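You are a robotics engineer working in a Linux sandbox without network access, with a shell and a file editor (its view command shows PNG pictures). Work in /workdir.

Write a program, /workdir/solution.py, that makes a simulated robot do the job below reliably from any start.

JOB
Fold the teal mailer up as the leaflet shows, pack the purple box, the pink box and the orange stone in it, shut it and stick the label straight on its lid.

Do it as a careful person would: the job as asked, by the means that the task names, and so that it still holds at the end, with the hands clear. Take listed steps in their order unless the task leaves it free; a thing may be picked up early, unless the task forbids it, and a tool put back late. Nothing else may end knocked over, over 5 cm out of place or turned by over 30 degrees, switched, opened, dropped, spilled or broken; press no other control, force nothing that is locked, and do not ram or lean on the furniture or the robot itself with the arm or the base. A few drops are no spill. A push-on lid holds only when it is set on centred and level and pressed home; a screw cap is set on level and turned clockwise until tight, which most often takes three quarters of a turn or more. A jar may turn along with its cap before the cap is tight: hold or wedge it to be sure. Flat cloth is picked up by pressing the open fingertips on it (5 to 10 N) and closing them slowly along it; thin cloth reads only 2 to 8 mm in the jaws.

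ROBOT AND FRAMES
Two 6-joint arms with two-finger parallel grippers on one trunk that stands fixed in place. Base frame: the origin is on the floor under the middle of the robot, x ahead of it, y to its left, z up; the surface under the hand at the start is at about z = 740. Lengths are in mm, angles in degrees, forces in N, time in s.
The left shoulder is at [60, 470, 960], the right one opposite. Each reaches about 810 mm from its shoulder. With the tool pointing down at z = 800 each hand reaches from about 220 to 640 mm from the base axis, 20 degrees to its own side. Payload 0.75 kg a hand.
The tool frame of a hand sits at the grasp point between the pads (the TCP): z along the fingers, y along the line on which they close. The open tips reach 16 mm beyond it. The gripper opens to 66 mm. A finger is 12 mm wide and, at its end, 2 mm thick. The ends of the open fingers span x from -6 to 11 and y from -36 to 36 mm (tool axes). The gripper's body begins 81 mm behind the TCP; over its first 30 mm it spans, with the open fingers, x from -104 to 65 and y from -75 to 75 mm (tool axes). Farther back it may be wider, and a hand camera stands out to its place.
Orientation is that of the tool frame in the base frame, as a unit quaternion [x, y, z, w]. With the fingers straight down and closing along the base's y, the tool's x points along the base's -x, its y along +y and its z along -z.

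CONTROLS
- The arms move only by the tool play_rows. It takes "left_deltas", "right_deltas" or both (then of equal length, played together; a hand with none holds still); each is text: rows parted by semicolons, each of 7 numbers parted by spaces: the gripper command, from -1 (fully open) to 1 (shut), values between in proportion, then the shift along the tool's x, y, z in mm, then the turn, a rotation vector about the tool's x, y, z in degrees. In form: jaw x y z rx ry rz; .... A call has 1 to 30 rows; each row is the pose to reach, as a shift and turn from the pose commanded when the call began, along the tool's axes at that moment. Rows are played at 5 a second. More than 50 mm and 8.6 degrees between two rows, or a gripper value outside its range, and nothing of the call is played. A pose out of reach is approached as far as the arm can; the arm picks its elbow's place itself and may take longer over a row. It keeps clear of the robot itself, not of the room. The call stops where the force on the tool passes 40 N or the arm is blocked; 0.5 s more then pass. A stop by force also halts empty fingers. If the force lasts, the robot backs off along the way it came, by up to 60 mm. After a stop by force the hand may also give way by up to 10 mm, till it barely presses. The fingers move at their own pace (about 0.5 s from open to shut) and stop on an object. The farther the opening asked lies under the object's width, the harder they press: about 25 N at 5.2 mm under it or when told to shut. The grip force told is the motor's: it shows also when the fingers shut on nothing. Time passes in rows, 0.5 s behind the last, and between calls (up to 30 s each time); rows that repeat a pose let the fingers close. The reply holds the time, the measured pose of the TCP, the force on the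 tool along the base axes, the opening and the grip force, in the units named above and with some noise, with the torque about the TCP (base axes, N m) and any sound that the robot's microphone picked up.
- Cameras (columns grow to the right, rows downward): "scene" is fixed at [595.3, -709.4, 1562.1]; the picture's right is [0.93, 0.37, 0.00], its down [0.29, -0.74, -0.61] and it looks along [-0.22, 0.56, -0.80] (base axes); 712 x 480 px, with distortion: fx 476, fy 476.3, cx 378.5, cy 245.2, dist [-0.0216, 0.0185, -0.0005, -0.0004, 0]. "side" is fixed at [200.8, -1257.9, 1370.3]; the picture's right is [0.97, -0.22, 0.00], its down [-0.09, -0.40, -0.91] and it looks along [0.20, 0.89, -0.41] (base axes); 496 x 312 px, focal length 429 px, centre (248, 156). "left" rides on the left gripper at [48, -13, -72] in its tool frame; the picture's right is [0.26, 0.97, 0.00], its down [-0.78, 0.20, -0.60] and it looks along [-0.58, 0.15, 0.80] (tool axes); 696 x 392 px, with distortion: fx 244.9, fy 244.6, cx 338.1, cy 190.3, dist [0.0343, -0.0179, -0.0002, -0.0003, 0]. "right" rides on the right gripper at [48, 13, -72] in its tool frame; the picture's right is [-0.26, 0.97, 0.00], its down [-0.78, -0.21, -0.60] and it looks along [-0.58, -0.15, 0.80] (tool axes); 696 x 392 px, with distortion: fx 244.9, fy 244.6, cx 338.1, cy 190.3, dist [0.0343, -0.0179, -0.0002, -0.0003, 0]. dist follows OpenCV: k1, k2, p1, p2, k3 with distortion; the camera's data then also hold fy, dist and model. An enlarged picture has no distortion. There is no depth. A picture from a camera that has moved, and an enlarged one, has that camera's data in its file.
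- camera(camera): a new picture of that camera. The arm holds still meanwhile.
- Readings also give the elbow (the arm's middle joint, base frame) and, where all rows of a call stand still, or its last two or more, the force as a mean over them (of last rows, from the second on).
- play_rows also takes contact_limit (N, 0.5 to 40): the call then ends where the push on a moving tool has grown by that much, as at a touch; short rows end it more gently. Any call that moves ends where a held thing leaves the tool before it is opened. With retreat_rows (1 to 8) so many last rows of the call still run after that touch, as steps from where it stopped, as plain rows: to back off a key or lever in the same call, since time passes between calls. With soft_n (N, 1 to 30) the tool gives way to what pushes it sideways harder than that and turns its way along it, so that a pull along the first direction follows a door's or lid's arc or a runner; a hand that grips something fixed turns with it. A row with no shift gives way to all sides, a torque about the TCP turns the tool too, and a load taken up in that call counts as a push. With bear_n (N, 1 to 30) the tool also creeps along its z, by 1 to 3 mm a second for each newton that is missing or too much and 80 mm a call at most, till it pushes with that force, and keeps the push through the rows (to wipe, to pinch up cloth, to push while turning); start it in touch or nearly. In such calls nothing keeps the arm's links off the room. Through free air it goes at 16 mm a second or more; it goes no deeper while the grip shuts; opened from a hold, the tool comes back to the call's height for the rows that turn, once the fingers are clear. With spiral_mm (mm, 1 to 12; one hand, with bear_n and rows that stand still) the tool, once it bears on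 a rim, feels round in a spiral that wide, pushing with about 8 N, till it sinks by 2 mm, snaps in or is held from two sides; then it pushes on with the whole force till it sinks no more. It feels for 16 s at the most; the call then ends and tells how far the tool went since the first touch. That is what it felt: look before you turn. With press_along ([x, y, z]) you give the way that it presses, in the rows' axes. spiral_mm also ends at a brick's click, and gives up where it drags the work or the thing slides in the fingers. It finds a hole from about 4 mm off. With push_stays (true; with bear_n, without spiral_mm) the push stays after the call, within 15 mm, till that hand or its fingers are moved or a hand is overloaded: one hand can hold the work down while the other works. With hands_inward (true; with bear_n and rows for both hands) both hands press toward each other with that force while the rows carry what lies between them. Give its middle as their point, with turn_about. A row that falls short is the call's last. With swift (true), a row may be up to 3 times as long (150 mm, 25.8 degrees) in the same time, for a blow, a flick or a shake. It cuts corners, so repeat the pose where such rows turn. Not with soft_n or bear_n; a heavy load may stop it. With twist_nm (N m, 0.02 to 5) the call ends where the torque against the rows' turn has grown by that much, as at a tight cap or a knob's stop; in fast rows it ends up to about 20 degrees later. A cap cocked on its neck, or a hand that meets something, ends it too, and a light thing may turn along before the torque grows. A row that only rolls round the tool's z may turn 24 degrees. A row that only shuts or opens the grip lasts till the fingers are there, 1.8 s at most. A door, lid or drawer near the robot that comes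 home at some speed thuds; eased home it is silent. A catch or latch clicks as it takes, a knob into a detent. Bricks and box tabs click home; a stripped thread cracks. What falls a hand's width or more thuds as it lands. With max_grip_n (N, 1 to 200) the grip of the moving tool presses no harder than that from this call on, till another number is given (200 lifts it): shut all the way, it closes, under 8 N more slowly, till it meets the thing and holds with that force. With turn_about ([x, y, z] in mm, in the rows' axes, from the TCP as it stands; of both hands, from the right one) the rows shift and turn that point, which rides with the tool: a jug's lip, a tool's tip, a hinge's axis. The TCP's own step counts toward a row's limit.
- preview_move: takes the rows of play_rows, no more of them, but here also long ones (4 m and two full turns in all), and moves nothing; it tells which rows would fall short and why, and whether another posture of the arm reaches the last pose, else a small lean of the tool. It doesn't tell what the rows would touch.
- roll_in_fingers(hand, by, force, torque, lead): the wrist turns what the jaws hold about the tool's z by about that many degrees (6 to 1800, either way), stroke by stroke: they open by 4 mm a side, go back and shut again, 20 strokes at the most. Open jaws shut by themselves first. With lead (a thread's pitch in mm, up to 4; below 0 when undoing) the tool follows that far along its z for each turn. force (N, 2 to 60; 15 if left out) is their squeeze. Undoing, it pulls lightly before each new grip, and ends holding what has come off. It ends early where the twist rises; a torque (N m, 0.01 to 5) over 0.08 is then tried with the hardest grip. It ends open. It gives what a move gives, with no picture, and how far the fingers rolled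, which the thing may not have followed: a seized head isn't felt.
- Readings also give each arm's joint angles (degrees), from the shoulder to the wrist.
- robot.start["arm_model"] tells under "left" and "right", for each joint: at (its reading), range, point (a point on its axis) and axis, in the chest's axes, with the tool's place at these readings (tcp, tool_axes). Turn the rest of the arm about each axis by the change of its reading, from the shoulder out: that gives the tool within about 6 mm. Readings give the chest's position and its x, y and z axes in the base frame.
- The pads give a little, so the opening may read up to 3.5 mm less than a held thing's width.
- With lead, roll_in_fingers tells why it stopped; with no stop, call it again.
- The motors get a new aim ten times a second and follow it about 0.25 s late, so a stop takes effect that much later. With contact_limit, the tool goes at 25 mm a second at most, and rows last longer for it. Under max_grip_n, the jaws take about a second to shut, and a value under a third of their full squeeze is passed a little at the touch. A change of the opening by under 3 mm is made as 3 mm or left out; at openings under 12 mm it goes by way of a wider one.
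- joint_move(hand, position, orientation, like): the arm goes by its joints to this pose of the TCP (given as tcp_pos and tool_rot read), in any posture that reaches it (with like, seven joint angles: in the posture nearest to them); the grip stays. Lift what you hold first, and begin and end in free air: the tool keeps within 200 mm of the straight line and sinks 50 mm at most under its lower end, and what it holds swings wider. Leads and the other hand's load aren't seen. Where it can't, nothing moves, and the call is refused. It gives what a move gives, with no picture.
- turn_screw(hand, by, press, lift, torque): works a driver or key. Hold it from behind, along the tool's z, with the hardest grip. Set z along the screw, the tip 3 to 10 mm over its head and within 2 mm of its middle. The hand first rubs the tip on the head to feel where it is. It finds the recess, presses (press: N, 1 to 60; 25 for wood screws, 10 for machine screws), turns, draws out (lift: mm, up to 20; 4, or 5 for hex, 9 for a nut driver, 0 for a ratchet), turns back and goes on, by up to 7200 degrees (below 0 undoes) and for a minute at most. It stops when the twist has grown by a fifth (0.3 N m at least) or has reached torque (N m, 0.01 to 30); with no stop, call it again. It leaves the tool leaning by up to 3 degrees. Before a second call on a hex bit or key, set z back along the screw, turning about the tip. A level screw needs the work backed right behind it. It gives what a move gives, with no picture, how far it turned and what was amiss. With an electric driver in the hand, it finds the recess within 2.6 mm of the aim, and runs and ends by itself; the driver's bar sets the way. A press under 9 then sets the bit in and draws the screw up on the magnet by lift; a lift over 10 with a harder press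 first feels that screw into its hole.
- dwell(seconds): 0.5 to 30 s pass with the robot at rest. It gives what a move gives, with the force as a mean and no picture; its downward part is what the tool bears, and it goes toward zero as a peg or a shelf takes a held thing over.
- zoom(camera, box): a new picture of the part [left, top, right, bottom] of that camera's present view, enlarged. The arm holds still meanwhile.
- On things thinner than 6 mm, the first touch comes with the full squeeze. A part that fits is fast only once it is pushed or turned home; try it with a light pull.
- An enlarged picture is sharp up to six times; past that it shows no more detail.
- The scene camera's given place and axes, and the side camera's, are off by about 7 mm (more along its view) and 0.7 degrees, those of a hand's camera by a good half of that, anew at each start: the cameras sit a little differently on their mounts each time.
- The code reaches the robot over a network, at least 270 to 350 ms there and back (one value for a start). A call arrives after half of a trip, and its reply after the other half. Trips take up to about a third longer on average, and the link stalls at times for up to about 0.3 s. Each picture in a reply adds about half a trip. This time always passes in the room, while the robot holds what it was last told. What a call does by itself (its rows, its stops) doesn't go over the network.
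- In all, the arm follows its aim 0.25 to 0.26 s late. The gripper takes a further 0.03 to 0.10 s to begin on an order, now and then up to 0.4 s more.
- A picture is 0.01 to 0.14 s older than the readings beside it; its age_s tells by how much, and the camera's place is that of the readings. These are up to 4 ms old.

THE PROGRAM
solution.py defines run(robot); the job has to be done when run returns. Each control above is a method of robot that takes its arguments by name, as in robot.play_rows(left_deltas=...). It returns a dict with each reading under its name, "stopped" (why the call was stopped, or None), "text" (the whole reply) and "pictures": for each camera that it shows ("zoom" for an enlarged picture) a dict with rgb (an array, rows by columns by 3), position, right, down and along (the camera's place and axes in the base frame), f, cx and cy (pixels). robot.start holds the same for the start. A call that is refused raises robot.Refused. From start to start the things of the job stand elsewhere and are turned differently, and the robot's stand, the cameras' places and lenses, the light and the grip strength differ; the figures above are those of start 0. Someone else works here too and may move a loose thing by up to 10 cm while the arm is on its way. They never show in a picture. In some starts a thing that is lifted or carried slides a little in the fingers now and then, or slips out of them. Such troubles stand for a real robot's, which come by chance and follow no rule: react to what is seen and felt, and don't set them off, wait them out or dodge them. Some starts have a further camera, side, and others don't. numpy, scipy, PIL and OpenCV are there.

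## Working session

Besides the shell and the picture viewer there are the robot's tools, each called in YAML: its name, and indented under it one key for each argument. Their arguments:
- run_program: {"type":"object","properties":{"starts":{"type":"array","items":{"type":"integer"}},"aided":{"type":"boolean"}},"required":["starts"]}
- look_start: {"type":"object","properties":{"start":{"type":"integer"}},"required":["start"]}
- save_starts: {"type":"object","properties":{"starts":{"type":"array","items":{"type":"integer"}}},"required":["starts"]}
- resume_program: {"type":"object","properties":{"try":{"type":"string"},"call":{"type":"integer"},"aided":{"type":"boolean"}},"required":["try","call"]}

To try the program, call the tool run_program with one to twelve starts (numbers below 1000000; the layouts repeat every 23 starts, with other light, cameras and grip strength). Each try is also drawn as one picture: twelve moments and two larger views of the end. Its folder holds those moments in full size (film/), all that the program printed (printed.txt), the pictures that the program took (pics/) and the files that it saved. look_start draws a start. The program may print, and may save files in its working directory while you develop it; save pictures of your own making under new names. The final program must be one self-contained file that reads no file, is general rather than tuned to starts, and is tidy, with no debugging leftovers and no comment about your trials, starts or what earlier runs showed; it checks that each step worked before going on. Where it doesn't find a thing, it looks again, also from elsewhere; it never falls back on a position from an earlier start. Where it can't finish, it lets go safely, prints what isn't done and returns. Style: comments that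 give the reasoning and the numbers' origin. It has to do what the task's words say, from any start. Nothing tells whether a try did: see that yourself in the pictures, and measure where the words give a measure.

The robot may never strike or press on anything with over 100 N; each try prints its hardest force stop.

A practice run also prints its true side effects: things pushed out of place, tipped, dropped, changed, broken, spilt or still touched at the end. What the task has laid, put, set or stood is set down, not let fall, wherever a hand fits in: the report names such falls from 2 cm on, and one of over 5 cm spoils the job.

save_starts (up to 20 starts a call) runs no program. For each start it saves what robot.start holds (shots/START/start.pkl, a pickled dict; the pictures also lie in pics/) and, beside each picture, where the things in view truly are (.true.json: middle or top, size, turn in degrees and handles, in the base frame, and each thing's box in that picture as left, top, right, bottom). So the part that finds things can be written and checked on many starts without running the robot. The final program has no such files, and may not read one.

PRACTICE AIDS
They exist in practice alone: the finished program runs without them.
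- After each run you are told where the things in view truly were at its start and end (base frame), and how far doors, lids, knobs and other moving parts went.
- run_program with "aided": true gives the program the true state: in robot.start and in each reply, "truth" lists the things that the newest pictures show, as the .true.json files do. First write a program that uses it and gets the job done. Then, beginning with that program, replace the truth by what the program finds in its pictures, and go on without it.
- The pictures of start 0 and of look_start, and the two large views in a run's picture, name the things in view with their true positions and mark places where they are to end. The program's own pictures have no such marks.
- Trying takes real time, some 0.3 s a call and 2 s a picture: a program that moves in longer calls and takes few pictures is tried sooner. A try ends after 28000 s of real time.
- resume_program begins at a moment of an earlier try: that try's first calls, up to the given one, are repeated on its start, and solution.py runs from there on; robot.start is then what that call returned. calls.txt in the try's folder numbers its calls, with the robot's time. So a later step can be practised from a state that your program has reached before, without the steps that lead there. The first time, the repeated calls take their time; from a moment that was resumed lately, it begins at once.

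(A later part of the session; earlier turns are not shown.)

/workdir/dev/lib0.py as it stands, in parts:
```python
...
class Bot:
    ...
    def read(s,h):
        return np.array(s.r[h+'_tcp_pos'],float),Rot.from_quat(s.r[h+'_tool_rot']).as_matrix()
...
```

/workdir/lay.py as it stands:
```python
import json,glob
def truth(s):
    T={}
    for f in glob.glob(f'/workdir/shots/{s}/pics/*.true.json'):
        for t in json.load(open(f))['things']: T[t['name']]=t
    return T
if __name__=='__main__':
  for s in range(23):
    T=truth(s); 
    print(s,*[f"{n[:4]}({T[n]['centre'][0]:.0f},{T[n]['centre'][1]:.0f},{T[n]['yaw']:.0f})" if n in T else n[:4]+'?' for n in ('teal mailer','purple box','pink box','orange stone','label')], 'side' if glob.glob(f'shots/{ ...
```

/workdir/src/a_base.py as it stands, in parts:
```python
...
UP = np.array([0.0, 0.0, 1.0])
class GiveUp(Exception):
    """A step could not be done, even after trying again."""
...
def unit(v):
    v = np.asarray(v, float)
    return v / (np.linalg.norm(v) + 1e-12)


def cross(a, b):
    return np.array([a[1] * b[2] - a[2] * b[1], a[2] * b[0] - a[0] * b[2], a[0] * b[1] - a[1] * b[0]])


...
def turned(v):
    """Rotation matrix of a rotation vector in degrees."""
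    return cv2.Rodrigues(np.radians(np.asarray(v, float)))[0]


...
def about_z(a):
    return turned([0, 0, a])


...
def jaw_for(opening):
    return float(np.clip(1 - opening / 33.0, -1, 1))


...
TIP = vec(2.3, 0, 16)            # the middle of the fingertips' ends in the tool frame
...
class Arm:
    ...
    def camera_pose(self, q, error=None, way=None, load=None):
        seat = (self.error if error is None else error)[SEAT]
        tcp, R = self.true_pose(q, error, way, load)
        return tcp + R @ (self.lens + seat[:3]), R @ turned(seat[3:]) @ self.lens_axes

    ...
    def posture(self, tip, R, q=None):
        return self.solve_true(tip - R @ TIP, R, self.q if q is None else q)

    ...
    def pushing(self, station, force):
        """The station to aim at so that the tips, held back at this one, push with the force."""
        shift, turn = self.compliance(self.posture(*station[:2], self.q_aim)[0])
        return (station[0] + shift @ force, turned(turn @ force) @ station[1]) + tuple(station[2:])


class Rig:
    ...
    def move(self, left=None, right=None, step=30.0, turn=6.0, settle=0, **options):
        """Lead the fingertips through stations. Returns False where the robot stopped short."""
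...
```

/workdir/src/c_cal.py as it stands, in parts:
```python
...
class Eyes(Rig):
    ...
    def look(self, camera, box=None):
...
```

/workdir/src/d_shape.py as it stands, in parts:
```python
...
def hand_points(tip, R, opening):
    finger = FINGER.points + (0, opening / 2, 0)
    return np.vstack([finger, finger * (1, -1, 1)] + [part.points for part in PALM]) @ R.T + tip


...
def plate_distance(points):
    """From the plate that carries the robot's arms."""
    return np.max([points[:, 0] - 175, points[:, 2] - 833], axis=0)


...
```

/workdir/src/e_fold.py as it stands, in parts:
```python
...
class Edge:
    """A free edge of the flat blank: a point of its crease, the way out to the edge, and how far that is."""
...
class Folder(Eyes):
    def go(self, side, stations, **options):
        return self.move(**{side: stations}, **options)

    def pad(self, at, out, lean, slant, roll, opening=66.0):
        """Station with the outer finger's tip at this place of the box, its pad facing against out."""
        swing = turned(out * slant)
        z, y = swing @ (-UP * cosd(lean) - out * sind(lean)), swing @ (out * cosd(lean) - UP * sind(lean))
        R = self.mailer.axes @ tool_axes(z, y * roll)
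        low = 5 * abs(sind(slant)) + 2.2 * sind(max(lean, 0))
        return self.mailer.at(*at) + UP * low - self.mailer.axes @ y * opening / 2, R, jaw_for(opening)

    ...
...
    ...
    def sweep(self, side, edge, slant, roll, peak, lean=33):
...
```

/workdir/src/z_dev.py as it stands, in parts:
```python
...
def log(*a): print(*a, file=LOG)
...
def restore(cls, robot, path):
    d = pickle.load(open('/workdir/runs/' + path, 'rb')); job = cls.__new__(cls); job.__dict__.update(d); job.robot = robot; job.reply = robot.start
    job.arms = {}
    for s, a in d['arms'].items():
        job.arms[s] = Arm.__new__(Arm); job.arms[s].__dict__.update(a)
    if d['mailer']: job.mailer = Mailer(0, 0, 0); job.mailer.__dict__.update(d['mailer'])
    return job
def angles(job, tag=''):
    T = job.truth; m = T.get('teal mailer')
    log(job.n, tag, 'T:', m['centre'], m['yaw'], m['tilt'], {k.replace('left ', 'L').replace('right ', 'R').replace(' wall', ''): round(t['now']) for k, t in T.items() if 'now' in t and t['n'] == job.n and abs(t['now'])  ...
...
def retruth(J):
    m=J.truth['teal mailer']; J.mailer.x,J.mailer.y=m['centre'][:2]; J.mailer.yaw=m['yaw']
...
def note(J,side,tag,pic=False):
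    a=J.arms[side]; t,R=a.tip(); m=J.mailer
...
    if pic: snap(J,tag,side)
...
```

```bash
cd /workdir; cat src/d_shape.py src/e_fold.py src/z_dev.py; cat L build.py off.py
```

```text
# ---------------------------------------------------------------- the hand's shape

class Solid:
    """A convex part of the hand, from rectangular sections (depth behind the tips, x from, x to, y from, y to)."""

    def __init__(self, *sections):
        rings = np.array([[(x0, y0, -d), (x1, y0, -d), (x1, y1, -d), (x0, y1, -d)] for d, x0, x1, y0, y1 in sections], float)
        self.planes = np.unique(ConvexHull(rings.reshape(-1, 3)).equations.round(4), axis=0)
        edges = [(r[k], r[k - 1]) for r in rings for k in range(4)] + [(a[k], b[k]) for a, b in zip(rings, rings[1:]) for k in range(4)]
        self.points = np.vstack([np.linspace(a, b, int(np.linalg.norm(b - a) / 16) + 2) for a, b in edges])
        self.points = np.unique(self.points.round(2), axis=0)

    def distance(self, points):
        return (points @ self.planes[:, :3].T + self.planes[:, 3]).max(1)


# Measured on pictures of the gripper; the origin is the point between the fingertips' ends.
FINGER = Solid((0, -4.8, 4.9, 0, 2.2), (30, -16, 14, 0, 14), (65, -28, 28, 0, 25), (90, -28, 28, 0, 25))
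PALM = (Solid((88, -32, 28, -75, 75), (125, -32, 28, -75, 75)),       # rail
        Solid((125, -37, 33, -35, 35), (245, -37, 33, -35, 35)),      # motor and wrist
        Solid((86, 28, 64, -26, 26), (122, 28, 64, -26, 26)),         # the camera in use
        Solid((100, -114, -32, -26, 26), (165, -114, -32, -26, 26)))  # the stalk opposite


def hand_points(tip, R, opening):
    finger = FINGER.points + (0, opening / 2, 0)
    return np.vstack([finger, finger * (1, -1, 1)] + [part.points for part in PALM]) @ R.T + tip


def hand_distance(tip, R, opening, points, fingers=True):
    """How far each point is from the hand, and from its palm alone if fingers is False."""
    local = (points - tip) @ R
    parts = [part.distance(local) for part in PALM]
    if fingers:
        parts.append(FINGER.distance(np.c_[local[:, 0], np.abs(local[:, 1]) - opening / 2, local[:, 2]]))
    return np.min(parts, axis=0)


def plate_distance(points):
    """From the plate that carries the robot's arms."""
    return np.max([points[:, 0] - 175, points[:, 2] - 833], axis=0)


def card_points(mailer, names=PANELS):
    frames = mailer.frames()
    return np.vstack([SURFACES[name] @ frames[name][0].T + frames[name][1] for name in names])


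def surface_samples(name):
    outline = PANELS[name][3]
    grid = np.stack(np.meshgrid(*[np.arange(a + 4, b, 10) for a, b in zip(outline.min(0), outline.max(0))]), -1).reshape(-1, 2)
    grid = grid[inside(outline, grid)]
    return np.vstack([RIMS[name][0], np.c_[grid, np.zeros(len(grid))]])


SURFACES = {name: surface_samples(name) for name in PANELS}


# ---------------------------------------------------------------- folding

class Edge:
    """A free edge of the flat blank: a point of its crease, the way out to the edge, and how far that is."""

    def __init__(self, name, crease, out, length):
        self.name, self.crease, self.out, self.length = name, vec(*crease, 0), vec(*out, 0), length

    def way(self, angle):
        return self.out * cosd(angle) + UP * sind(angle)

    def at(self, radius, angle):
        """A point of the panel's outer face."""
        return self.crease + UP * CARD / 2 + radius * self.way(angle) + CARD / 2 * self.way(angle - 90)


class Folder(Eyes):
    def go(self, side, stations, **options):
        return self.move(**{side: stations}, **options)

    def pad(self, at, out, lean, slant, roll, opening=66.0):
        """Station with the outer finger's tip at this place of the box, its pad facing against out."""
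        swing = turned(out * slant)
        z, y = swing @ (-UP * cosd(lean) - out * sind(lean)), swing @ (out * cosd(lean) - UP * sind(lean))
        R = self.mailer.axes @ tool_axes(z, y * roll)
        low = 5 * abs(sind(slant)) + 2.2 * sind(max(lean, 0))
        return self.mailer.at(*at) + UP * low - self.mailer.axes @ y * opening / 2, R, jaw_for(opening)

    def hold_down(self, side, x, y, force=10.0):
        arm = self.arms[side]
        R = tool_axes(vec(0, -0.45 * arm.sign, -1), vec(-arm.sign, 0, 0))
        R = R if R[1, 0] * arm.sign < 0 else R @ about_z(180)
        at = lambda z: (self.mailer.at(x, y, z), R, 1)
        self.go(side, [at(90), at(12)])
        self.go(side, [at(5), arm.pushing(at(5), -UP * force)], step=4, free=False)

    def lift_off(self, side, height=90):
        tip, R = self.arms[side].tip()
        self.go(side, [(tip, R), (tip + UP * height, R)], free=False)

    def rake(self, side, edge, slant, roll, press=0.5, tilt=25.0, start=-1.7):
        arm, length = self.arms[side], edge.length

        def grip(inner, opening, tilt, up=0.0):
            """The inner fingertip on the card, this far inside the edge; the outer one tilted up."""
            at = edge.crease + edge.out * (length - inner) + UP * (CARD + up + 2.2 * sind(max(tilt, 0)))
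            return self.pad(at + opening * (edge.out * cosd(tilt) + UP * sind(tilt) * cosd(slant) + cross(edge.out, UP) * sind(tilt) * sind(slant)),
                            edge.out, -tilt, slant, roll, opening)

        down = lambda station: arm.pushing(station, -UP * press)
        self.go(side, [grip(62, 66, start, 60), grip(62, 66, start, 6)], settle=1)
        self.go(side, [grip(62, 66, start), down(grip(62, 66, start))], step=3, free=False)
        self.note(side, "down")
        shut = min(54, length + 1)
        self.go(side, [down(grip(61, 60, start))] + [down(grip(shut + 4, shut, start))] * 3, free=False)
        self.note(side, "in")
        self.go(side, [down(grip(o + 3, o, t)) for t, o in zip((0, 2, 5, 9, 13, 17, 21, tilt), shut - np.repeat([3, 6], [5, 3]))], free=False)
        self.note(side, "up", True)
        self.go(side, [grip(55, 66, tilt, 4)] * 2 + [grip(55, 66, tilt, 40)], free=False)

    def sweep(self, side, edge, slant, roll, peak, lean=33):
        arm, length = self.arms[side], edge.length
        pad = lambda r, angle, up=0: self.pad(edge.at(r, angle) + UP * up, edge.out, lean, slant, roll)
        self.go(side, [pad(length + 14, 0, 50), pad(length + 10, 0, 4)], settle=1)
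        radius = lambda a: np.interp(a, [0, 30], [length - 5, length - 12])
        arc = [pad(radius(a), a) for a in np.arange(12, peak, 10)] + [pad(radius(peak), peak)]
        self.go(side, [pad(length - 3, 0, 4)], step=4, free=False)
        self.note(side, "under")
        self.go(side, arc + [arm.pushing(arc[-1], self.mailer.axes @ edge.way(peak + 90))], step=10, free=False)
        self.note(side, "peak", True)
        back = 0.55 * peak - 20
        self.go(side, [pad(radius(a), a) for a in np.arange(peak, back, -15)] + [pad(length + 10, back - 10), pad(length + 10, back - 10, 50)], step=15)

# ---------------------------------------------------------------- development only
import pickle, os, time, traceback
np.set_printoptions(precision=1, suppress=True, linewidth=220)
LOG = open('log.txt', 'a', buffering=1)
def log(*a): print(*a, file=LOG)
_call = Rig.call
def _counted(self, name, **k):
    r = _call(self, name, **k)
    self.n = getattr(self, 'n', 0) + 1
    if r.get('stopped') or 'out of reach' in r['text'] or 'microphone' in r['text'] or 'sound' in r['text']:
        log('  !', self.n, [l for l in r['text'].split('\n') if not l.startswith(('left_', 'right_', 'chest', 't:')) and 'allow a turn' not in l])
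    if 'truth' in r:
        self.truth = getattr(self, 'truth', {})
        for t in r['truth']: self.truth[t['name'].replace('teal mailer ', '')] = dict(t, n=self.n)
    return r
Rig.call = _counted
def save(job, name):
    d = {k: v for k, v in job.__dict__.items() if k not in ('robot', 'reply', 'arms', 'mailer')}
    d['arms'] = {s: a.__dict__ for s, a in job.arms.items()}; d['mailer'] = job.mailer and job.mailer.__dict__
    pickle.dump(d, open(f'ck_{name}.pkl', 'wb')); log('CHECKPOINT', name, 'call', job.n)
def restore(cls, robot, path):
    d = pickle.load(open('/workdir/runs/' + path, 'rb')); job = cls.__new__(cls); job.__dict__.update(d); job.robot = robot; job.reply = robot.start
    job.arms = {}
    for s, a in d['arms'].items():
        job.arms[s] = Arm.__new__(Arm); job.arms[s].__dict__.update(a)
    if d['mailer']: job.mailer = Mailer(0, 0, 0); job.mailer.__dict__.update(d['mailer'])
    return job
def angles(job, tag=''):
    T = job.truth; m = T.get('teal mailer')
    log(job.n, tag, 'T:', m['centre'], m['yaw'], m['tilt'], {k.replace('left ', 'L').replace('right ', 'R').replace(' wall', ''): round(t['now']) for k, t in T.items() if 'now' in t and t['n'] == job.n and abs(t['now']) > 1})
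def snap(job, tag='', side=None, centre=None, size=200):
    if side: v = job.look(side)
    else:
        if not hasattr(job, 'scene0'): w = job.look('scene'); job.scene0 = (w.p, w.R, w.f, w.centre)
        p, R, f, c = job.scene0; q = ((job.mailer.at(0, 20, 40) if centre is None else centre) - p) @ R; u = q[:2] / q[2] * f + c; h = size * f[0] / q[2]
        v = job.look('scene', [max(0, u[0] - h), max(0, u[1] - h * .7), min(712, u[0] + h), min(480, u[1] + h * .7)])
    os.makedirs('s', exist_ok=True); cv2.imwrite(f's/{job.n:04d}_{tag}.png', v.rgb[..., ::-1])
    if hasattr(job, 'truth'): angles(job, tag)
    return v
def state(job, side, tag=''):
    a = job.arms[side]; t, R = a.tip()
    log(job.n, tag, side[0], 'tip', job.mailer.local(t), 'lag', job.mailer.axes.T @ (t - a.aim()[0]), 'F', job.mailer.axes.T @ a.force, 'q', a.q.round(), 'o', a.opening)
def H(J, z, y): return J.mailer.axes @ tool_axes(z, y)
def F(J, p, R, which=0, o=0): return (J.mailer.at(*p) - which * o / 2 * R[:, 1], R, jaw_for(o))
def retruth(J):
    m=J.truth['teal mailer']; J.mailer.x,J.mailer.y=m['centre'][:2]; J.mailer.yaw=m['yaw']
def pick(J,side,p,z,y):
    """of the two rolls, the one with the wrist nearest its middle"""
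    a=J.arms[side]; best=None
    for s in (1,-1):
        R=H(J,z,s*np.array(y,float)); q,m=a.posture(J.mailer.at(*p),R,a.q)
        c=m*50+abs(q[5])
        if best is None or c<best[0]: best=(c,R)
    return best[1]

def face(J,z,x):
    z=unit(z); return H(J,z,cross(z,np.array(x,float)))

def note(J,side,tag,pic=False):
    a=J.arms[side]; t,R=a.tip(); m=J.mailer
    A,B=sorted((m.local(t+s*R[:,1]*a.opening/2) for s in (1,-1)),key=lambda p:-np.hypot(*p[:2])); o=J.arms['left' if side=='right' else 'right']
    log(J.n,tag,'A',A,'B',B,'F',m.axes.T@a.force,'o',a.opening,J.reply.get(side+'_gripper_force'),'other',round(np.linalg.norm(o.force)))
    if pic: snap(J,tag,side)
Folder.note=note
#!/bin/bash
# last run: log + montage of snaps
d=$(ls -d /workdir/runs/* | tail -1); echo $d; cat $d/log.txt | cut -c1-${W:-330}; tail -5 $d/printed.txt
ls $d/s/*.png >/dev/null 2>&1 && python3 /workdir/mont.py ${1:-4} ${2:-400} $d/s/*.png
import sys,glob
src=''.join(open(f).read() for f in sorted(glob.glob('/workdir/src/[a-y]_*.py')))
if len(sys.argv)>1: src+=open('/workdir/src/z_dev.py').read()+'\n'+open(sys.argv[1]).read()
compile(src,'solution.py','exec'); open('/workdir/solution.py','w').write(src)
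"""offline helpers: exec the sources, a fake robot for dry runs"""
import glob,pickle,os,sys
exec(''.join(open(f).read() for f in sorted(glob.glob('/workdir/src/[a-y]_*.py'))))
np.set_printoptions(precision=1, suppress=True, linewidth=220)
START=pickle.load(open('/workdir/shots/0/start.pkl','rb'))
ARMS={s:Arm(s,START) for s in SIDES}
def ik(side,tip,R):
    a=ARMS[side]; best=None
    for q6 in (0,-120,120):
        q=a.home.copy(); q[5]=q6
        q,m=a.posture(tip,R,q)
        if best is None or m<best[1]-.5: best=(q,m)
    return best
def report(side,m,tip,R,o,other=None):
    q,miss=ik(side,tip,R); P=hand_points(tip,R,o); a=ARMS[side]
    far=P[np.linalg.norm(P-tip,axis=1)>45+o/2]
    card={n:hand_distance(tip,R,o,card_points(m,[n])).min()-1.5 for n in PANELS}
    s=f"{side[0]} q{q.round()} miss{miss:.0f} table{far[:,2].min()-740:.0f} plate{plate_distance(P).min():.0f} "+str({k:round(v) for k,v in card.items() if v<6})
    if other: s+=f" other{hand_distance(*other,P).min():.0f}"
    return s
def draw(m,hands,views=((0,0),(90,0),(0,90)),s=1.3,size=(420,340),c=(0,20,70)):
    ims=[]
    for az,el in views:
        im=np.full((size[1],size[0],3),255,np.uint8)
        r=vec(cosd(az),sind(az),0); f=vec(-sind(az)*cosd(el),cosd(az)*cosd(el),-sind(el)); d=cross(f,r)
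        def px(P):
            L=m.local(P)-c; return np.round(np.c_[L@r,L@d]*s*.75+np.array(size)/2).astype(np.int32)
        for n,(R,t) in m.frames().items():
            o=PANELS[n][3]; cv2.polylines(im,[px(np.c_[o,np.zeros(len(o))]@R.T+t)],True,(140,140,0),1,cv2.LINE_AA)
        for (tip,R,o),col in zip(hands,((0,0,200),(200,0,0),(0,150,0),(150,0,150),(0,0,0))):
            f_=FINGER.points+(0,o/2,0)
            for P in [f_,f_*(1,-1,1)]+[p.points for p in PALM]:
                cv2.polylines(im,[cv2.convexHull(px(P@R.T+tip))],True,col,1,cv2.LINE_AA)
        ims.append(im)
    return np.hstack(ims)
```

```bash
cd /workdir; cat x.py; sed -n '/^def run/,$p' runs/008_start22/solution.py; cat runs/029_start22/log.txt | cut -c1-250; python3 lay.py
```

```text
def run(robot):
    J=restore(Folder,robot,'026_start22/ck_placed.pkl'); retruth(J)
    def fold(side,e,slant,roll,peak=0,**k):
        J.rake(side,e,slant,roll,**k); snap(J,'raked',side); retruth(J)
    fold('left',Edge('left back ear',(-90,74),(-1,0),49.5),-20,1)
    fold('left',Edge('left front ear',(-90,-74),(-1,0),49.5),0,1)
    fold('left',Edge('left inner wall',(-158.2,0),(-1,0),57),0,1)
    J.move(left=[J.rest('left')])
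    fold('right',Edge('right back ear',(90,74),(1,0),49.5),20,-1)
    fold('right',Edge('right inner wall',(158.2,0),(1,0),57),0,-1)
    fold('right',Edge('front wall',(40,-52.6),(0,-1),57.4),-10,1)
def run(robot):
    J=Eyes(robot)
    J.move(left=[J.rest('left')],right=[J.rest('right')],step=40,turn=7)
    v=J.look('scene'); J.mailer,sc=find_blank([v]); log(J.mailer.x,J.mailer.y,J.mailer.yaw,sc)
    S=[]; seats={}
    for side in SIDES:
        a=J.arms[side]; s=a.sign; views=[]
        c=J.mailer.at(0,20,0); out=unit(np.r_[(c-a.points[0])[:2],0]); lat=cross(UP,out)*s
        # back from centre, height, lean out, lean across, roll
        for back,h,lo,la,roll in [(90,230,5,0,0),(60,150,15,-20,40),(60,110,35,-25,0),(20,110,35,25,10),(50,120,10,30,-50),(40,100,25,0,-100),(-10,100,15,-30,90),(-20,90,30,10,150),(100,90,0,0,50)]:
            z=unit(-UP+out*np.tan(np.radians(lo))+lat*np.tan(np.radians(la)))
            R=tool_axes(z,cross(UP,out))@turned([0,0,s*roll])
            try: J.move(**{side:[(c-out*back+UP*h,R)]},step=40,turn=7)
            except GiveUp as e: log(e); continue
            t=time.time(); v,fit=J.sight(side,S); views.append(v)
            if len(views)==3: seats[side]=camera_seat(a,views)
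            if len(views)<=3: J.mailer,mis=calibrate(J.arms,J.mailer,S,seats)
            log(side,fit['good'],round(fit['share'],2),a.q.round(),a.tip()[0]-a.aim()[0],round(time.time()-t,1))
        seats[side]=camera_seat(a,views)
        J.mailer,mis=calibrate(J.arms,J.mailer,S,seats)
        log(side,mis,a.error.round(2).tolist(),a.trail.round(2).tolist())
        J.move(**{side:[(c-out*100+UP*200,R),J.rest(side)]},step=40,turn=7)
    log(J.mailer.x,J.mailer.y,J.mailer.yaw)
    snap(J,'cal'); save(J,'cal')
59 down A [-142.2   75.7    3.5] B [-76.6  74.9   5.2] F [-6.5 -6.3 11.8] o 65.6 0.1 other 4
60 in A [-134.1   77.     3.8] B [-82.1  76.6   5.7] F [6.  3.7 4.7] o 52.0 4.1 other 3
61 up A [-129.2   67.5   23.1] B [-88.8  73.8   5.8] F [-4.5 -2.9  8.1] o 44.4 0.0 other 3
62 up T: [394.0, -9.0, 742.0] -88.0 0 {}
64 raked T: [393.0, -10.0, 742.0] -88.0 0 {}
67 down A [-142.9  -73.6    1.6] B [-77.8 -73.6   3.4] F [-7.7 -4.6 12.2] o 65.2 0.1 other 2
68 in A [-135.4  -73.7    1.1] B [-83.3 -73.6   2.9] F [3.4 1.9 4.6] o 52.2 3.6 other 2
69 up A [-129.7  -73.9   22.2] B [-90.1 -73.8   3.9] F [-1.8 -1.8  7.9] o 43.6 0.1 other 2
70 up T: [394.0, -13.0, 742.0] -88.0 0 {}
72 raked T: [394.0, -16.0, 742.0] -89.0 0 {}
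75 down A [-218.5    0.8    1.1] B [-153.3    0.8    3.2] F [-5.8 -5.9 10.2] o 65.2 0.0 other 2
76 in A [-215.     0.6    1.9] B [-157.6    0.6    3.1] F [-6.  -5.7 10.6] o 57.4 8.8 other 1
77 up A [-206.9    0.4   23.9] B [-163.7    0.7    3.8] F [-3.7 -1.9  6.9] o 47.6 0.0 other 2
78 up T: [395.0, -19.0, 741.0] -89.0 0 {}
80 raked T: [393.0, -19.0, 742.0] -89.0 0 {}
84 down A [139.7  73.9   3.4] B [74.  72.7  5.4] F [ 2.7 -2.7  6.4] o 65.8 0.0 other 2
85 in A [134.   74.6   3.5] B [82.  73.9  5.4] F [-5.7  4.8  3. ] o 52.0 3.8 other 3
86 up A [127.4  66.1  23.3] B [87.6 71.9  6.1] F [ 2.8 -2.1  6.8] o 43.8 0.0 other 2
87 up T: [395.0, -14.0, 742.0] -89.0 0 {'Rback ear': 1}
89 raked T: [395.0, -12.0, 742.0] -89.0 0 {'Rback ear': 1}
92 down A [218.5   1.7   1.2] B [152.9   1.8   3.3] F [ 3.  -2.7  6.9] o 65.6 0.1 other 2
93 in A [215.    1.5   1.7] B [158.2   1.8   3. ] F [ 5.2 -6.1  9. ] o 56.8 7.1 other 2
94 up A [208.1   1.1  27.2] B [161.6   1.4   5.6] F [ 2.3 -3.4  8.6] o 51.2 8.7 other 2
95 up T: [395.0, -10.0, 742.0] -89.0 0 {'Rinner': 22, 'Rwall top': 5, 'Rback ear': 1}
97 raked T: [394.0, -11.0, 742.0] -89.0 0 {'Rinner': 5, 'Rback ear': 1}
100 down A [  39.1 -113.3    2.5] B [ 39.4 -47.4   4.7] F [ 3.4 -1.8  8.5] o 66.0 0.0 other 2
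101 in A [  38.5 -108.3    2.9] B [ 38.4 -52.7   4.8] F [ 4.8 -3.9  7.3] o 55.6 4.5 other 2
102 up A [  42.9 -100.3   25.2] B [ 39.1 -56.4   5.6] F [ 2.2 -2.3  6.3] o 48.2 0.1 other 2
103 up T: [397.0, -11.0, 742.0] -89.0 0 {'Rinner': 5, 'Rback ear': 1}
105 raked T: [397.0, -13.0, 742.0] -89.0 0 {'Rinner': 5, 'Rback ear': 1}
0 teal(381,49,-98) purp(580,199,20) pink(355,-234,34) oran(581,-182,150) labe(453,-355,-90) side
1 teal(351,30,-58) purp(395,362,-48) pink(281,-380,-35) oran(314,-218,92) labe(472,-249,-108) side
2 teal(399,59,-20) purp(297,378,162) pink(260,-95,17) oran(294,-320,62) labe(442,-296,-88) side
3 teal(376,25,-98) purp(508,326,2) pink(448,-295,95) oran(545,-173,-21) labe(529,-357,-110) side
4 teal(301,-17,-107) purp(244,231,1) pink(230,-417,86) oran(429,-262,146) labe(331,-420,-68) side
5 teal(394,-1,12) purp(337,313,18) pink(319,-443,2) oran(356,-308,-178) labe(438,-372,-74) side
6 teal(424,191,-52) purp(380,442,-11) pink(350,-108,-104) oran(436,-104,-16) labe(427,-298,-99) side
7 teal(303,18,-108) purp(400,328,-10) pink(293,-352,-120) oran(288,-235,48) labe(408,-267,-109) side
8 teal(323,133,-91) purp(458,416,160) pink(297,-286,-3) oran(535,-92,90) labe(421,-211,-90) side
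9 teal(437,146,69) purp(372,387,77) pink(305,-273,-58) oran(419,-168,-131) labe(422,-352,-85) side
10 teal(344,-70,-93) purp(391,240,153) pink(262,-416,25) oran(324,-319,-69) labe(447,-293,-100) side
11 teal(446,136,117) purp(401,390,118) pink(369,-229,36) oran(436,-375,-9) labe(542,-172,-80) side
12 teal(325,-34,-79) purp(369,262,164) pink(334,-389,-89) oran(340,-503,-156) labe(474,-346,-102) side
13 teal(348,19,-62) purp(394,367,179) pink(472,-389,47) oran(338,-230,-71) labe(494,-239,-88) side
14 teal(290,113,-97) purp(358,374,8) pink(250,-313,132) oran(405,-95,164) labe(346,-230,-98) side
15 teal(362,59,-66) purp(357,342,98) pink(302,-375,-5) oran(325,-241,-36) labe(490,-303,-64) side
16 teal(411,126,-68) purp(503,397,-157) pink(421,-117,-25) oran(579,-117,106) labe(515,-282,-84) side
17 teal(343,92,-67) purp(541,377,-80) pink(330,-287,38) oran(330,-158,5) labe(493,-103,-88) side
18 teal(358,-63,-100) purp(313,223,40) pink(338,-461,-130) oran(319,-571,-67) labe(430,-477,-97) side
19 teal(365,91,-89) purp(353,401,27) pink(457,-286,51) oran(309,-181,44) labe(477,-117,-101) side
20 teal(345,138,52) purp(347,383,129) pink(371,-79,-77) oran(351,-309,-117) labe(443,-279,-85) side
21 teal(319,-85,-80) purp(374,215,131) pink(237,-374,144) oran(352,-450,-17) labe(455,-327,-90) side
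22 teal(352,-22,-92) purp(481,242,-166) pink(259,-388,-93) oran(404,-512,-100) labe(342,-363,-90) side
```

View /workdir/start0/pics/000_scene.png

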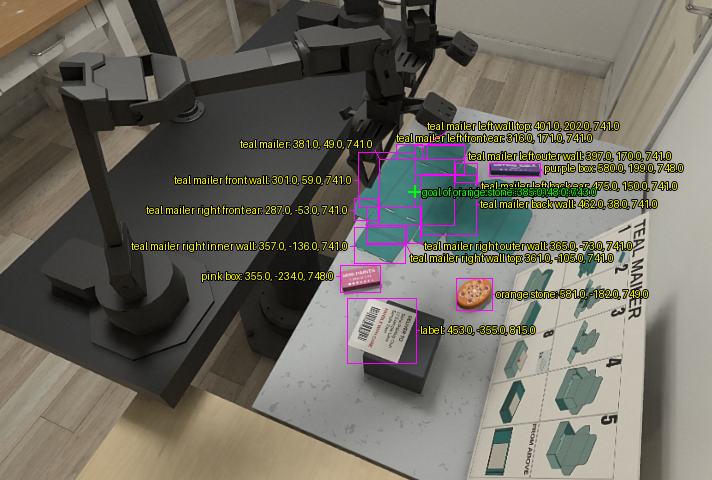

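```bash
cd /workdir; python3 - <<'E'
s=open('src/e_fold.py').read()
a=s.index('    def rake('); b=s.index('    def sweep(')
s=s[:a]+'''    def rake(self, side, edge, slant, roll, press=3.0, tilt=35.0, lean=4.0, gap=4.0, shut=36.0):
        arm, length = self.arms[side], edge.length

        def grip(beyond, opening, angle=0.0, up=0.0):
            at = edge.at(length + beyond, angle) + UP * up
            return self.pad(at, edge.out, lean, slant, roll, opening, angle)

        down = lambda station, force=press: arm.pushing(station, -UP * force)
        self.go(side, [grip(gap, 66, 0, 60), grip(gap, 66, 0, 7)], settle=1)
        self.go(side, [grip(gap, 66), down(grip(gap, 66))], step=3, free=False)
        self.note(side, "down")
        self.go(side, [down(grip(gap + (-2 - gap) * f, 66 + (shut - 66) * f)) for f in (0.2, 0.4, 0.6, 0.8, 1, 1, 1)], free=False)
        self.note(side, "in")
        self.go(side, [down(grip(0, shut - 3.2 * (k // 3), a), press + 2) for k, a in enumerate(np.linspace(0, tilt, 12)[1:], 2)], free=False)
        self.note(side, "up", True)
        last = grip(0, shut - 12, tilt)
        self.go(side, [last[:2] + (jaw_for(50),)] * 2 + [(last[0] - 40 * last[1][:, 2], last[1])], free=False)

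'''+s[b:]
s=s.replace('''roll, opening=66.0):
        """Station with the outer finger's tip at this place of the box, its pad facing against out."""
        swing = turned(out * slant)
''','''roll, opening=66.0, raised=0.0):
        """Station with the outer finger's tip at this place of the box, its pad facing against out."""
        swing = turned(cross(out, UP) * raised) @ turned(out * slant)
''')
open('src/e_fold.py','w').write(s)
E
python3 build.py x.py
```

```text
(no output)
```

resume_program:
  try: "runs/026_start22"
  call: 56
  aided: true

```text
start 22: the program ran to its end; ended at 206 s after 49 calls; force stops 0; side effects: none; picture: runs/030_start22/film.png
truly, at the start (base frame, mm): teal mailer middle [352.0, -22.0, 741.0], turned -92.0 degrees; purple box middle [481.0, 242.0, 748.0], turned -166.0 degrees; teal mailer inside top [356.0, -22.0, 743.0], turned -92.0 degrees; pink box middle [259.0, -388.0, 748.0], turned -93.0 degrees; orange stone middle [404.0, -512.0, 749.0], turned -100.0 degrees; label middle [342.0, -363.0, 815.0], turned -90.0 degrees; label feeder middle [379.0, -364.0, 777.0], turned -90.0 degrees; teal mailer right inner wall middle [347.0, -209.0, 741.0], turned to 0.0 degrees (shut 90.0, open 0.0); teal mailer front wall middle [271.0, -20.0, 741.0], turned to -0.0 degrees (shut 90.0, open 0.0); teal mailer right wall top middle [348.0, -177.0, 741.0], turned to 0.0 degrees (shut 90.0, open 0.0); teal mailer left front ear middle [275.0, 93.0, 741.0], turned to -0.0 degrees (shut 90.0, open 0.0); teal mailer left outer wall middle [355.0, 100.0, 741.0], turned to -0.0 degrees (shut 90.0, open 0.0); teal mailer right outer wall middle [349.0, -145.0, 741.0], turned to -0.0 degrees (shut 90.0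, open 0.0); teal mailer left wall top middle [356.0, 133.0, 741.0], turned to 0.0 degrees (shut 90.0, open 0.0); teal mailer right front ear middle [269.0, -133.0, 741.0], turned to -0.0 degrees (shut 90.0, open 0.0); teal mailer back wall middle [434.0, -24.0, 741.0], turned to -0.0 degrees (shut 90.0, open 0.0)
truly, at the end (base frame, mm): teal mailer middle [385.0, -9.0, 742.0], turned -88.0 degrees; purple box middle [481.0, 243.0, 748.0], turned -167.0 degrees; teal mailer inside top [389.0, -9.0, 743.0], turned -88.0 degrees; pink box middle [259.0, -388.0, 748.0], turned -93.0 degrees; orange stone middle [404.0, -512.0, 749.0], turned -100.0 degrees; label middle [342.0, -363.0, 815.0], turned -90.0 degrees; teal mailer front wall middle [304.0, -11.0, 742.0], turned to 0.0 degrees (shut 90.0, open 0.0); teal mailer right front ear middle [308.0, -124.0, 742.0], turned to 0.0 degrees (shut 90.0, open 0.0); teal mailer right outer wall middle [389.0, -131.0, 742.0], turned to 0.0 degrees (shut 90.0, open 0.0); teal mailer right wall top middle [390.0, -163.0, 742.0], turned to -0.1 degrees (shut 90.0, open 0.0); teal mailer back wall middle [466.0, -6.0, 741.0], turned to -0.0 degrees (shut 90.0, open 0.0); teal mailer right inner wall middle [391.0, -195.0, 742.0], turned to 0.0 degrees (shut 90.0, open 0.0); teal mailer right back ear middle [469.0, -119.0, 742.0], turned to 0.0 degrees (shut 90.0, open 0.0); teal mailer left front ear middle [301.0, 101.0, 742.0], turned to 0.1 degrees (shut 90.0, open 0.0); teal mailer left outer wall middle [381.0, 114.0, 742.0], turned to 0.0 degrees (shut 90.0, open 0.0); teal mailer left wall top middle [379.0, 146.0, 742.0], turned to -0.2 degrees (shut 90.0, open 0.0)
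truly, parts that move: teal mailer right inner wall turns from 90 (shut) to 0 (open) degrees: 0 at the start, 0 to 0.2 on the way, 0 at the end; teal mailer front wall turns from 90 (shut) to 0 (open) degrees: -0 at the start, -0 to 0.1 on the way, 0 at the end; teal mailer right wall top turns from 90 (shut) to 0 (open) degrees: 0 at the start, -0.2 to 0 on the way, -0.1 at the end; teal mailer left front ear turns from 90 (shut) to 0 (open) degrees: -0 at the start, -0 to 0.1 on the way, 0.1 at the end; teal mailer left outer wall turns from 90 (shut) to 0 (open) degrees: -0 at the start, -0 to -0 on the way, 0 at the end; teal mailer right outer wall turns from 90 (shut) to 0 (open) degrees: -0 at the start, -0 to 0.1 on the way, 0 at the end; teal mailer left wall top turns from 90 (shut) to 0 (open) degrees: 0 at the start, -0.2 to 0 on the way, -0.2 at the end; teal mailer right front ear turns from 90 (shut) to 0 (open) degrees: -0 at the start, -0 to -0 on the way, 0 at the end
```

```bash
cd /workdir; ./L 4 400
```

```text
/workdir/runs/030_start22
59 down A [-145.4   73.1    2.4] B [-79.5  71.6   6.1] F [-2.5 -4.6 18.8] o 66.0 0.1 other 3
60 in A [-136.6   74.4    1.7] B [-99.7  73.3   4.4] F [5.7 5.2 6.2] o 37.0 3.8 other 4
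61 up A [-131.4   67.3   17.6] B [-111.9   66.4    5.8] F [-5.3 -3.2  5.1] o 22.8 0.1 other 2
62 up T: [387.0, 1.0, 742.0] -88.0 0 {}
64 raked T: [390.0, -5.0, 742.0] -88.0 0 {}
67 down A [-145.8  -75.3   -0.5] B [-79.9 -74.8   3.7] F [-0.9 -2.  20.1] o 66.0 0.5 other 1
68 in A [-136.2  -74.6    0.2] B [-99.5 -74.7   2.9] F [5.7 2.9 6.1] o 36.8 3.7 other 1
69 up A [-134.8  -79.    18.3] B [-114.8  -79.2    5.8] F [-1.2 -1.2  0.7] o 23.6 0.1 other 2
70 up T: [388.0, 1.0, 742.0] -89.0 0 {}
72 raked T: [391.0, -6.0, 742.0] -88.0 0 {}
75 down A [-220.3   -3.4   -1. ] B [-154.4   -3.3    3.2] F [-2.4 -2.6 20.4] o 66.0 0.0 other 2
76 in A [-213.9   -1.1   -0.7] B [-176.    -1.1    2.1] F [3.4 3.2 6.7] o 38.0 5.8 other 1
77 up A [-207.9   -5.1   23.5] B [-187.7   -5.1   11.3] F [-6.2 -3.8  1.9] o 23.6 0.0 other 1
78 up T: [390.0, -3.0, 742.0] -88.0 0 {}
80 raked T: [390.0, -3.0, 742.0] -88.0 0 {}
84 down A [142.5  74.9   2.9] B [76.7 72.9  7.3] F [-1.8  1.8 15.5] o 66.0 0.0 other 3
85 in A [138.8  75.    2.3] B [101.7  74.    4.9] F [-3.3  3.6  7.5] o 37.2 2.4 other 3
86 up A [132.1  66.3  17.9] B [112.2  65.4   6. ] F [ 5.  -3.5  4.3] o 23.2 0.0 other 1
87 up T: [385.0, -10.0, 742.0] -89.0 0 {}
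89 raked T: [388.0, -3.0, 742.0] -88.0 0 {}
92 down A [221.3  -3.   -0.1] B [155.5  -2.4   4.3] F [ 1.6 -3.5 15.1] o 66.0 0.1 other 2
93 in A [214.3  -0.8  -0.2] B [176.9  -0.8   2.6] F [-2.3  2.6  7.4] o 37.6 4.8 other 1
94 up A [206.7  -5.9  24.3] B [187.1  -6.1  12.6] F [ 4.2 -4.1  1.4] o 22.8 0.1 other 2
95 up T: [387.0, -6.0, 742.0] -88.0 0 {}
97 raked T: [387.0, -6.0, 742.0] -88.0 0 {}
100 down A [  41.2 -115.6    1.8] B [ 41.2 -49.7   6. ] F [ 1.7 -0.8 17.4] o 66.0 0.4 other 1
101 in A [  39.4 -110.9    1.7] B [ 39.4 -73.8   4.3] F [-2.   0.7  9.6] o 37.2 2.9 other 1
102 up A [  46.9 -102.2   22.8] B [ 47.2 -81.9  10.7] F [ 4.3 -3.3  2.4] o 23.6 0.1 other 1
103 up T: [383.0, -9.0, 742.0] -88.0 0 {}
105 raked T: [385.0, -9.0, 742.0] -88.0 0 {}
```

```bash
cd /workdir; cat >> src/z_dev.py <<'E'
def peer(J,side,eye,target):
    """put this hand's camera at eye looking at target with the camera under the hand"""
    a=J.arms[side]; al=unit(target-eye); best=None
    for roll in (0,180,150,-150,120,-120,90,-90):
        r=unit(cross(al,UP)); C=np.column_stack([r,cross(al,r),al])@about_z(roll); R=C@a.lens_axes.T
        tip=eye-R@a.lens+R@TIP; q,m=a.posture(tip,R,a.q); P=hand_points(tip,R,0)
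        if m<2 and P[:,2].min()>748 and plate_distance(P).min()>0: log('peer',roll,q.round()); return tip,R,1
    raise GiveUp('peer')
def closeup(J,side,point,size,tag):
    a=J.arms[side]; p,R=a.camera_pose(a.q); q=(point-p)@R; u=q[:2]/q[2]*245+(338,190); h=size*245/q[2]
    v=J.look(side,[u[0]-h,u[1]-h*.56,u[0]+h,u[1]+h*.56]); os.makedirs('s',exist_ok=True)
    im=v.rgb[..., ::-1]
    if v.R[2,1]>0: im=im[::-1,::-1]
    cv2.imwrite(f's/{J.n:04d}_{tag}.png',im); angles(J,tag)
E
cat > x.py <<'E'
def run(robot):
    J=restore(Folder,robot,'026_start22/ck_placed.pkl'); retruth(J)
    m=J.mailer; side='left'; arm=J.arms[side]; edge=Edge('front wall',(-45,-52.6),(0,-1),57.4)
    st=peer(J,'right',m.at(85,-116,42),m.at(-45,-100,2))
    J.move(right=[(st[0]+UP*80,st[1],1),st],settle=1)
    def grip(beyond, opening, angle=0.0, up=0.0):
        return J.pad(edge.at(edge.length + beyond, angle) + UP * up, edge.out, 4, 0, -1, opening, angle)
    down = lambda station, force=3: arm.pushing(station, -UP * force)
    def see(tag): J.note(side,tag); closeup(J,'right',m.at(-45,-90,8),38,tag)
    J.go(side, [grip(5, 66, 0, 60), grip(5, 66, 0, 7)], settle=1); see('hover')
    J.go(side, [grip(5, 66), down(grip(5, 66))], step=3, free=False); see('down')
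    for k in range(1,8):
        J.go(side,[down(grip(5-k*1.2,66-4.3*k))]*2,free=False); see(f'c{k}')
E
python3 build.py x.py
```

```text
(no output)
```

resume_program:
  try: "runs/026_start22"
  call: 56
  aided: true

```text
start 22: the program crashed; ended at 113 s after 0 calls; force stops 0; side effects: none; picture: runs/031_start22/film.png
truly, at the start (base frame, mm): teal mailer middle [352.0, -22.0, 741.0], turned -92.0 degrees; purple box middle [481.0, 242.0, 748.0], turned -166.0 degrees; teal mailer inside top [356.0, -22.0, 743.0], turned -92.0 degrees; pink box middle [259.0, -388.0, 748.0], turned -93.0 degrees; orange stone middle [404.0, -512.0, 749.0], turned -100.0 degrees; label middle [342.0, -363.0, 815.0], turned -90.0 degrees; label feeder middle [379.0, -364.0, 777.0], turned -90.0 degrees; teal mailer right inner wall middle [347.0, -209.0, 741.0], turned to 0.0 degrees (shut 90.0, open 0.0); teal mailer front wall middle [271.0, -20.0, 741.0], turned to -0.0 degrees (shut 90.0, open 0.0); teal mailer right wall top middle [348.0, -177.0, 741.0], turned to 0.0 degrees (shut 90.0, open 0.0); teal mailer left front ear middle [275.0, 93.0, 741.0], turned to -0.0 degrees (shut 90.0, open 0.0); teal mailer left outer wall middle [355.0, 100.0, 741.0], turned to -0.0 degrees (shut 90.0, open 0.0); teal mailer right outer wall middle [349.0, -145.0, 741.0], turned to -0.0 degrees (shut 90.0, open 0.0); teal mailer left wall top middle [356.0, 133.0, 741.0], turned to 0.0 degrees (shut 90.0, open 0.0); teal mailer right front ear middle [269.0, -133.0, 741.0], turned to -0.0 degrees (shut 90.0, open 0.0); teal mailer back wall middle [434.0, -24.0, 741.0], turned to -0.0 degrees (shut 90.0, open 0.0)
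truly, at the end (base frame, mm): teal mailer middle [391.0, -5.0, 742.0], turned -88.0 degrees; purple box middle [481.0, 242.0, 748.0], turned -166.0 degrees; teal mailer inside top [395.0, -5.0, 743.0], turned -88.0 degrees; pink box middle [259.0, -388.0, 748.0], turned -93.0 degrees; orange stone middle [404.0, -512.0, 749.0], turned -100.0 degrees; label middle [342.0, -363.0, 815.0], turned -90.0 degrees; label feeder middle [379.0, -364.0, 777.0], turned -90.0 degrees; teal mailer right inner wall middle [397.0, -191.0, 742.0], turned to 0.0 degrees (shut 90.0, open 0.0); teal mailer left inner wall middle [384.0, 182.0, 742.0], turned to 0.0 degrees (shut 90.0, open 0.0); teal mailer right wall top middle [396.0, -160.0, 742.0], turned to 0.0 degrees (shut 90.0, open 0.0); teal mailer left wall top middle [385.0, 150.0, 742.0], turned to 0.0 degrees (shut 90.0, open 0.0); teal mailer right front ear middle [315.0, -120.0, 742.0], turned to 0.0 degrees (shut 90.0, open 0.0); teal mailer right outer wall middle [395.0, -127.0, 742.0], turned to 0.0 degrees (shut 90.0, open 0.0); teal mailer left front ear middle [307.0, 105.0, 742.0], turned to 0.0 degrees (shut 90.0, open 0.0); teal mailer left outer wall middle [386.0, 118.0, 742.0], turned to 0.0 degrees (shut 90.0, open 0.0); mailer leaflet middle [668.0, -341.0, 873.0], turned -94.0 degrees
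truly, parts that move: teal mailer right inner wall turns from 90 (shut) to 0 (open) degrees: 0 at the start, 0 to 0 on the way, 0 at the end; teal mailer front wall turns from 90 (shut) to 0 (open) degrees: -0 at the start, -0 to -0 on the way, -0 at the end; teal mailer right wall top turns from 90 (shut) to 0 (open) degrees: 0 at the start, 0 to 0 on the way, 0 at the end; teal mailer left front ear turns from 90 (shut) to 0 (open) degrees: -0 at the start, -0 to -0 on the way, 0 at the end; teal mailer left outer wall turns from 90 (shut) to 0 (open) degrees: -0 at the start, -0 to -0 on the way, 0 at the end; teal mailer right outer wall turns from 90 (shut) to 0 (open) degrees: -0 at the start, -0 to -0 on the way, 0 at the end; teal mailer left wall top turns from 90 (shut) to 0 (open) degrees: 0 at the start, 0 to 0 on the way, 0 at the end; teal mailer right front ear turns from 90 (shut) to 0 (open) degrees: -0 at the start, -0 to -0 on the way, 0 at the end
Traceback (most recent call last):
  File "solution.py", line 960, in run
    st=peer(J,'right',m.at(85,-116,42),m.at(-45,-100,2))
  File "solution.py", line 949, in peer
    raise GiveUp('peer')
<run_path>.GiveUp: peer
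```

```bash
cd /workdir; ./L 3 560
```

```text
/workdir/runs/031_start22
  File "solution.py", line 960, in run
    st=peer(J,'right',m.at(85,-116,42),m.at(-45,-100,2))
  File "solution.py", line 949, in peer
    raise GiveUp('peer')
<run_path>.GiveUp: peer
```

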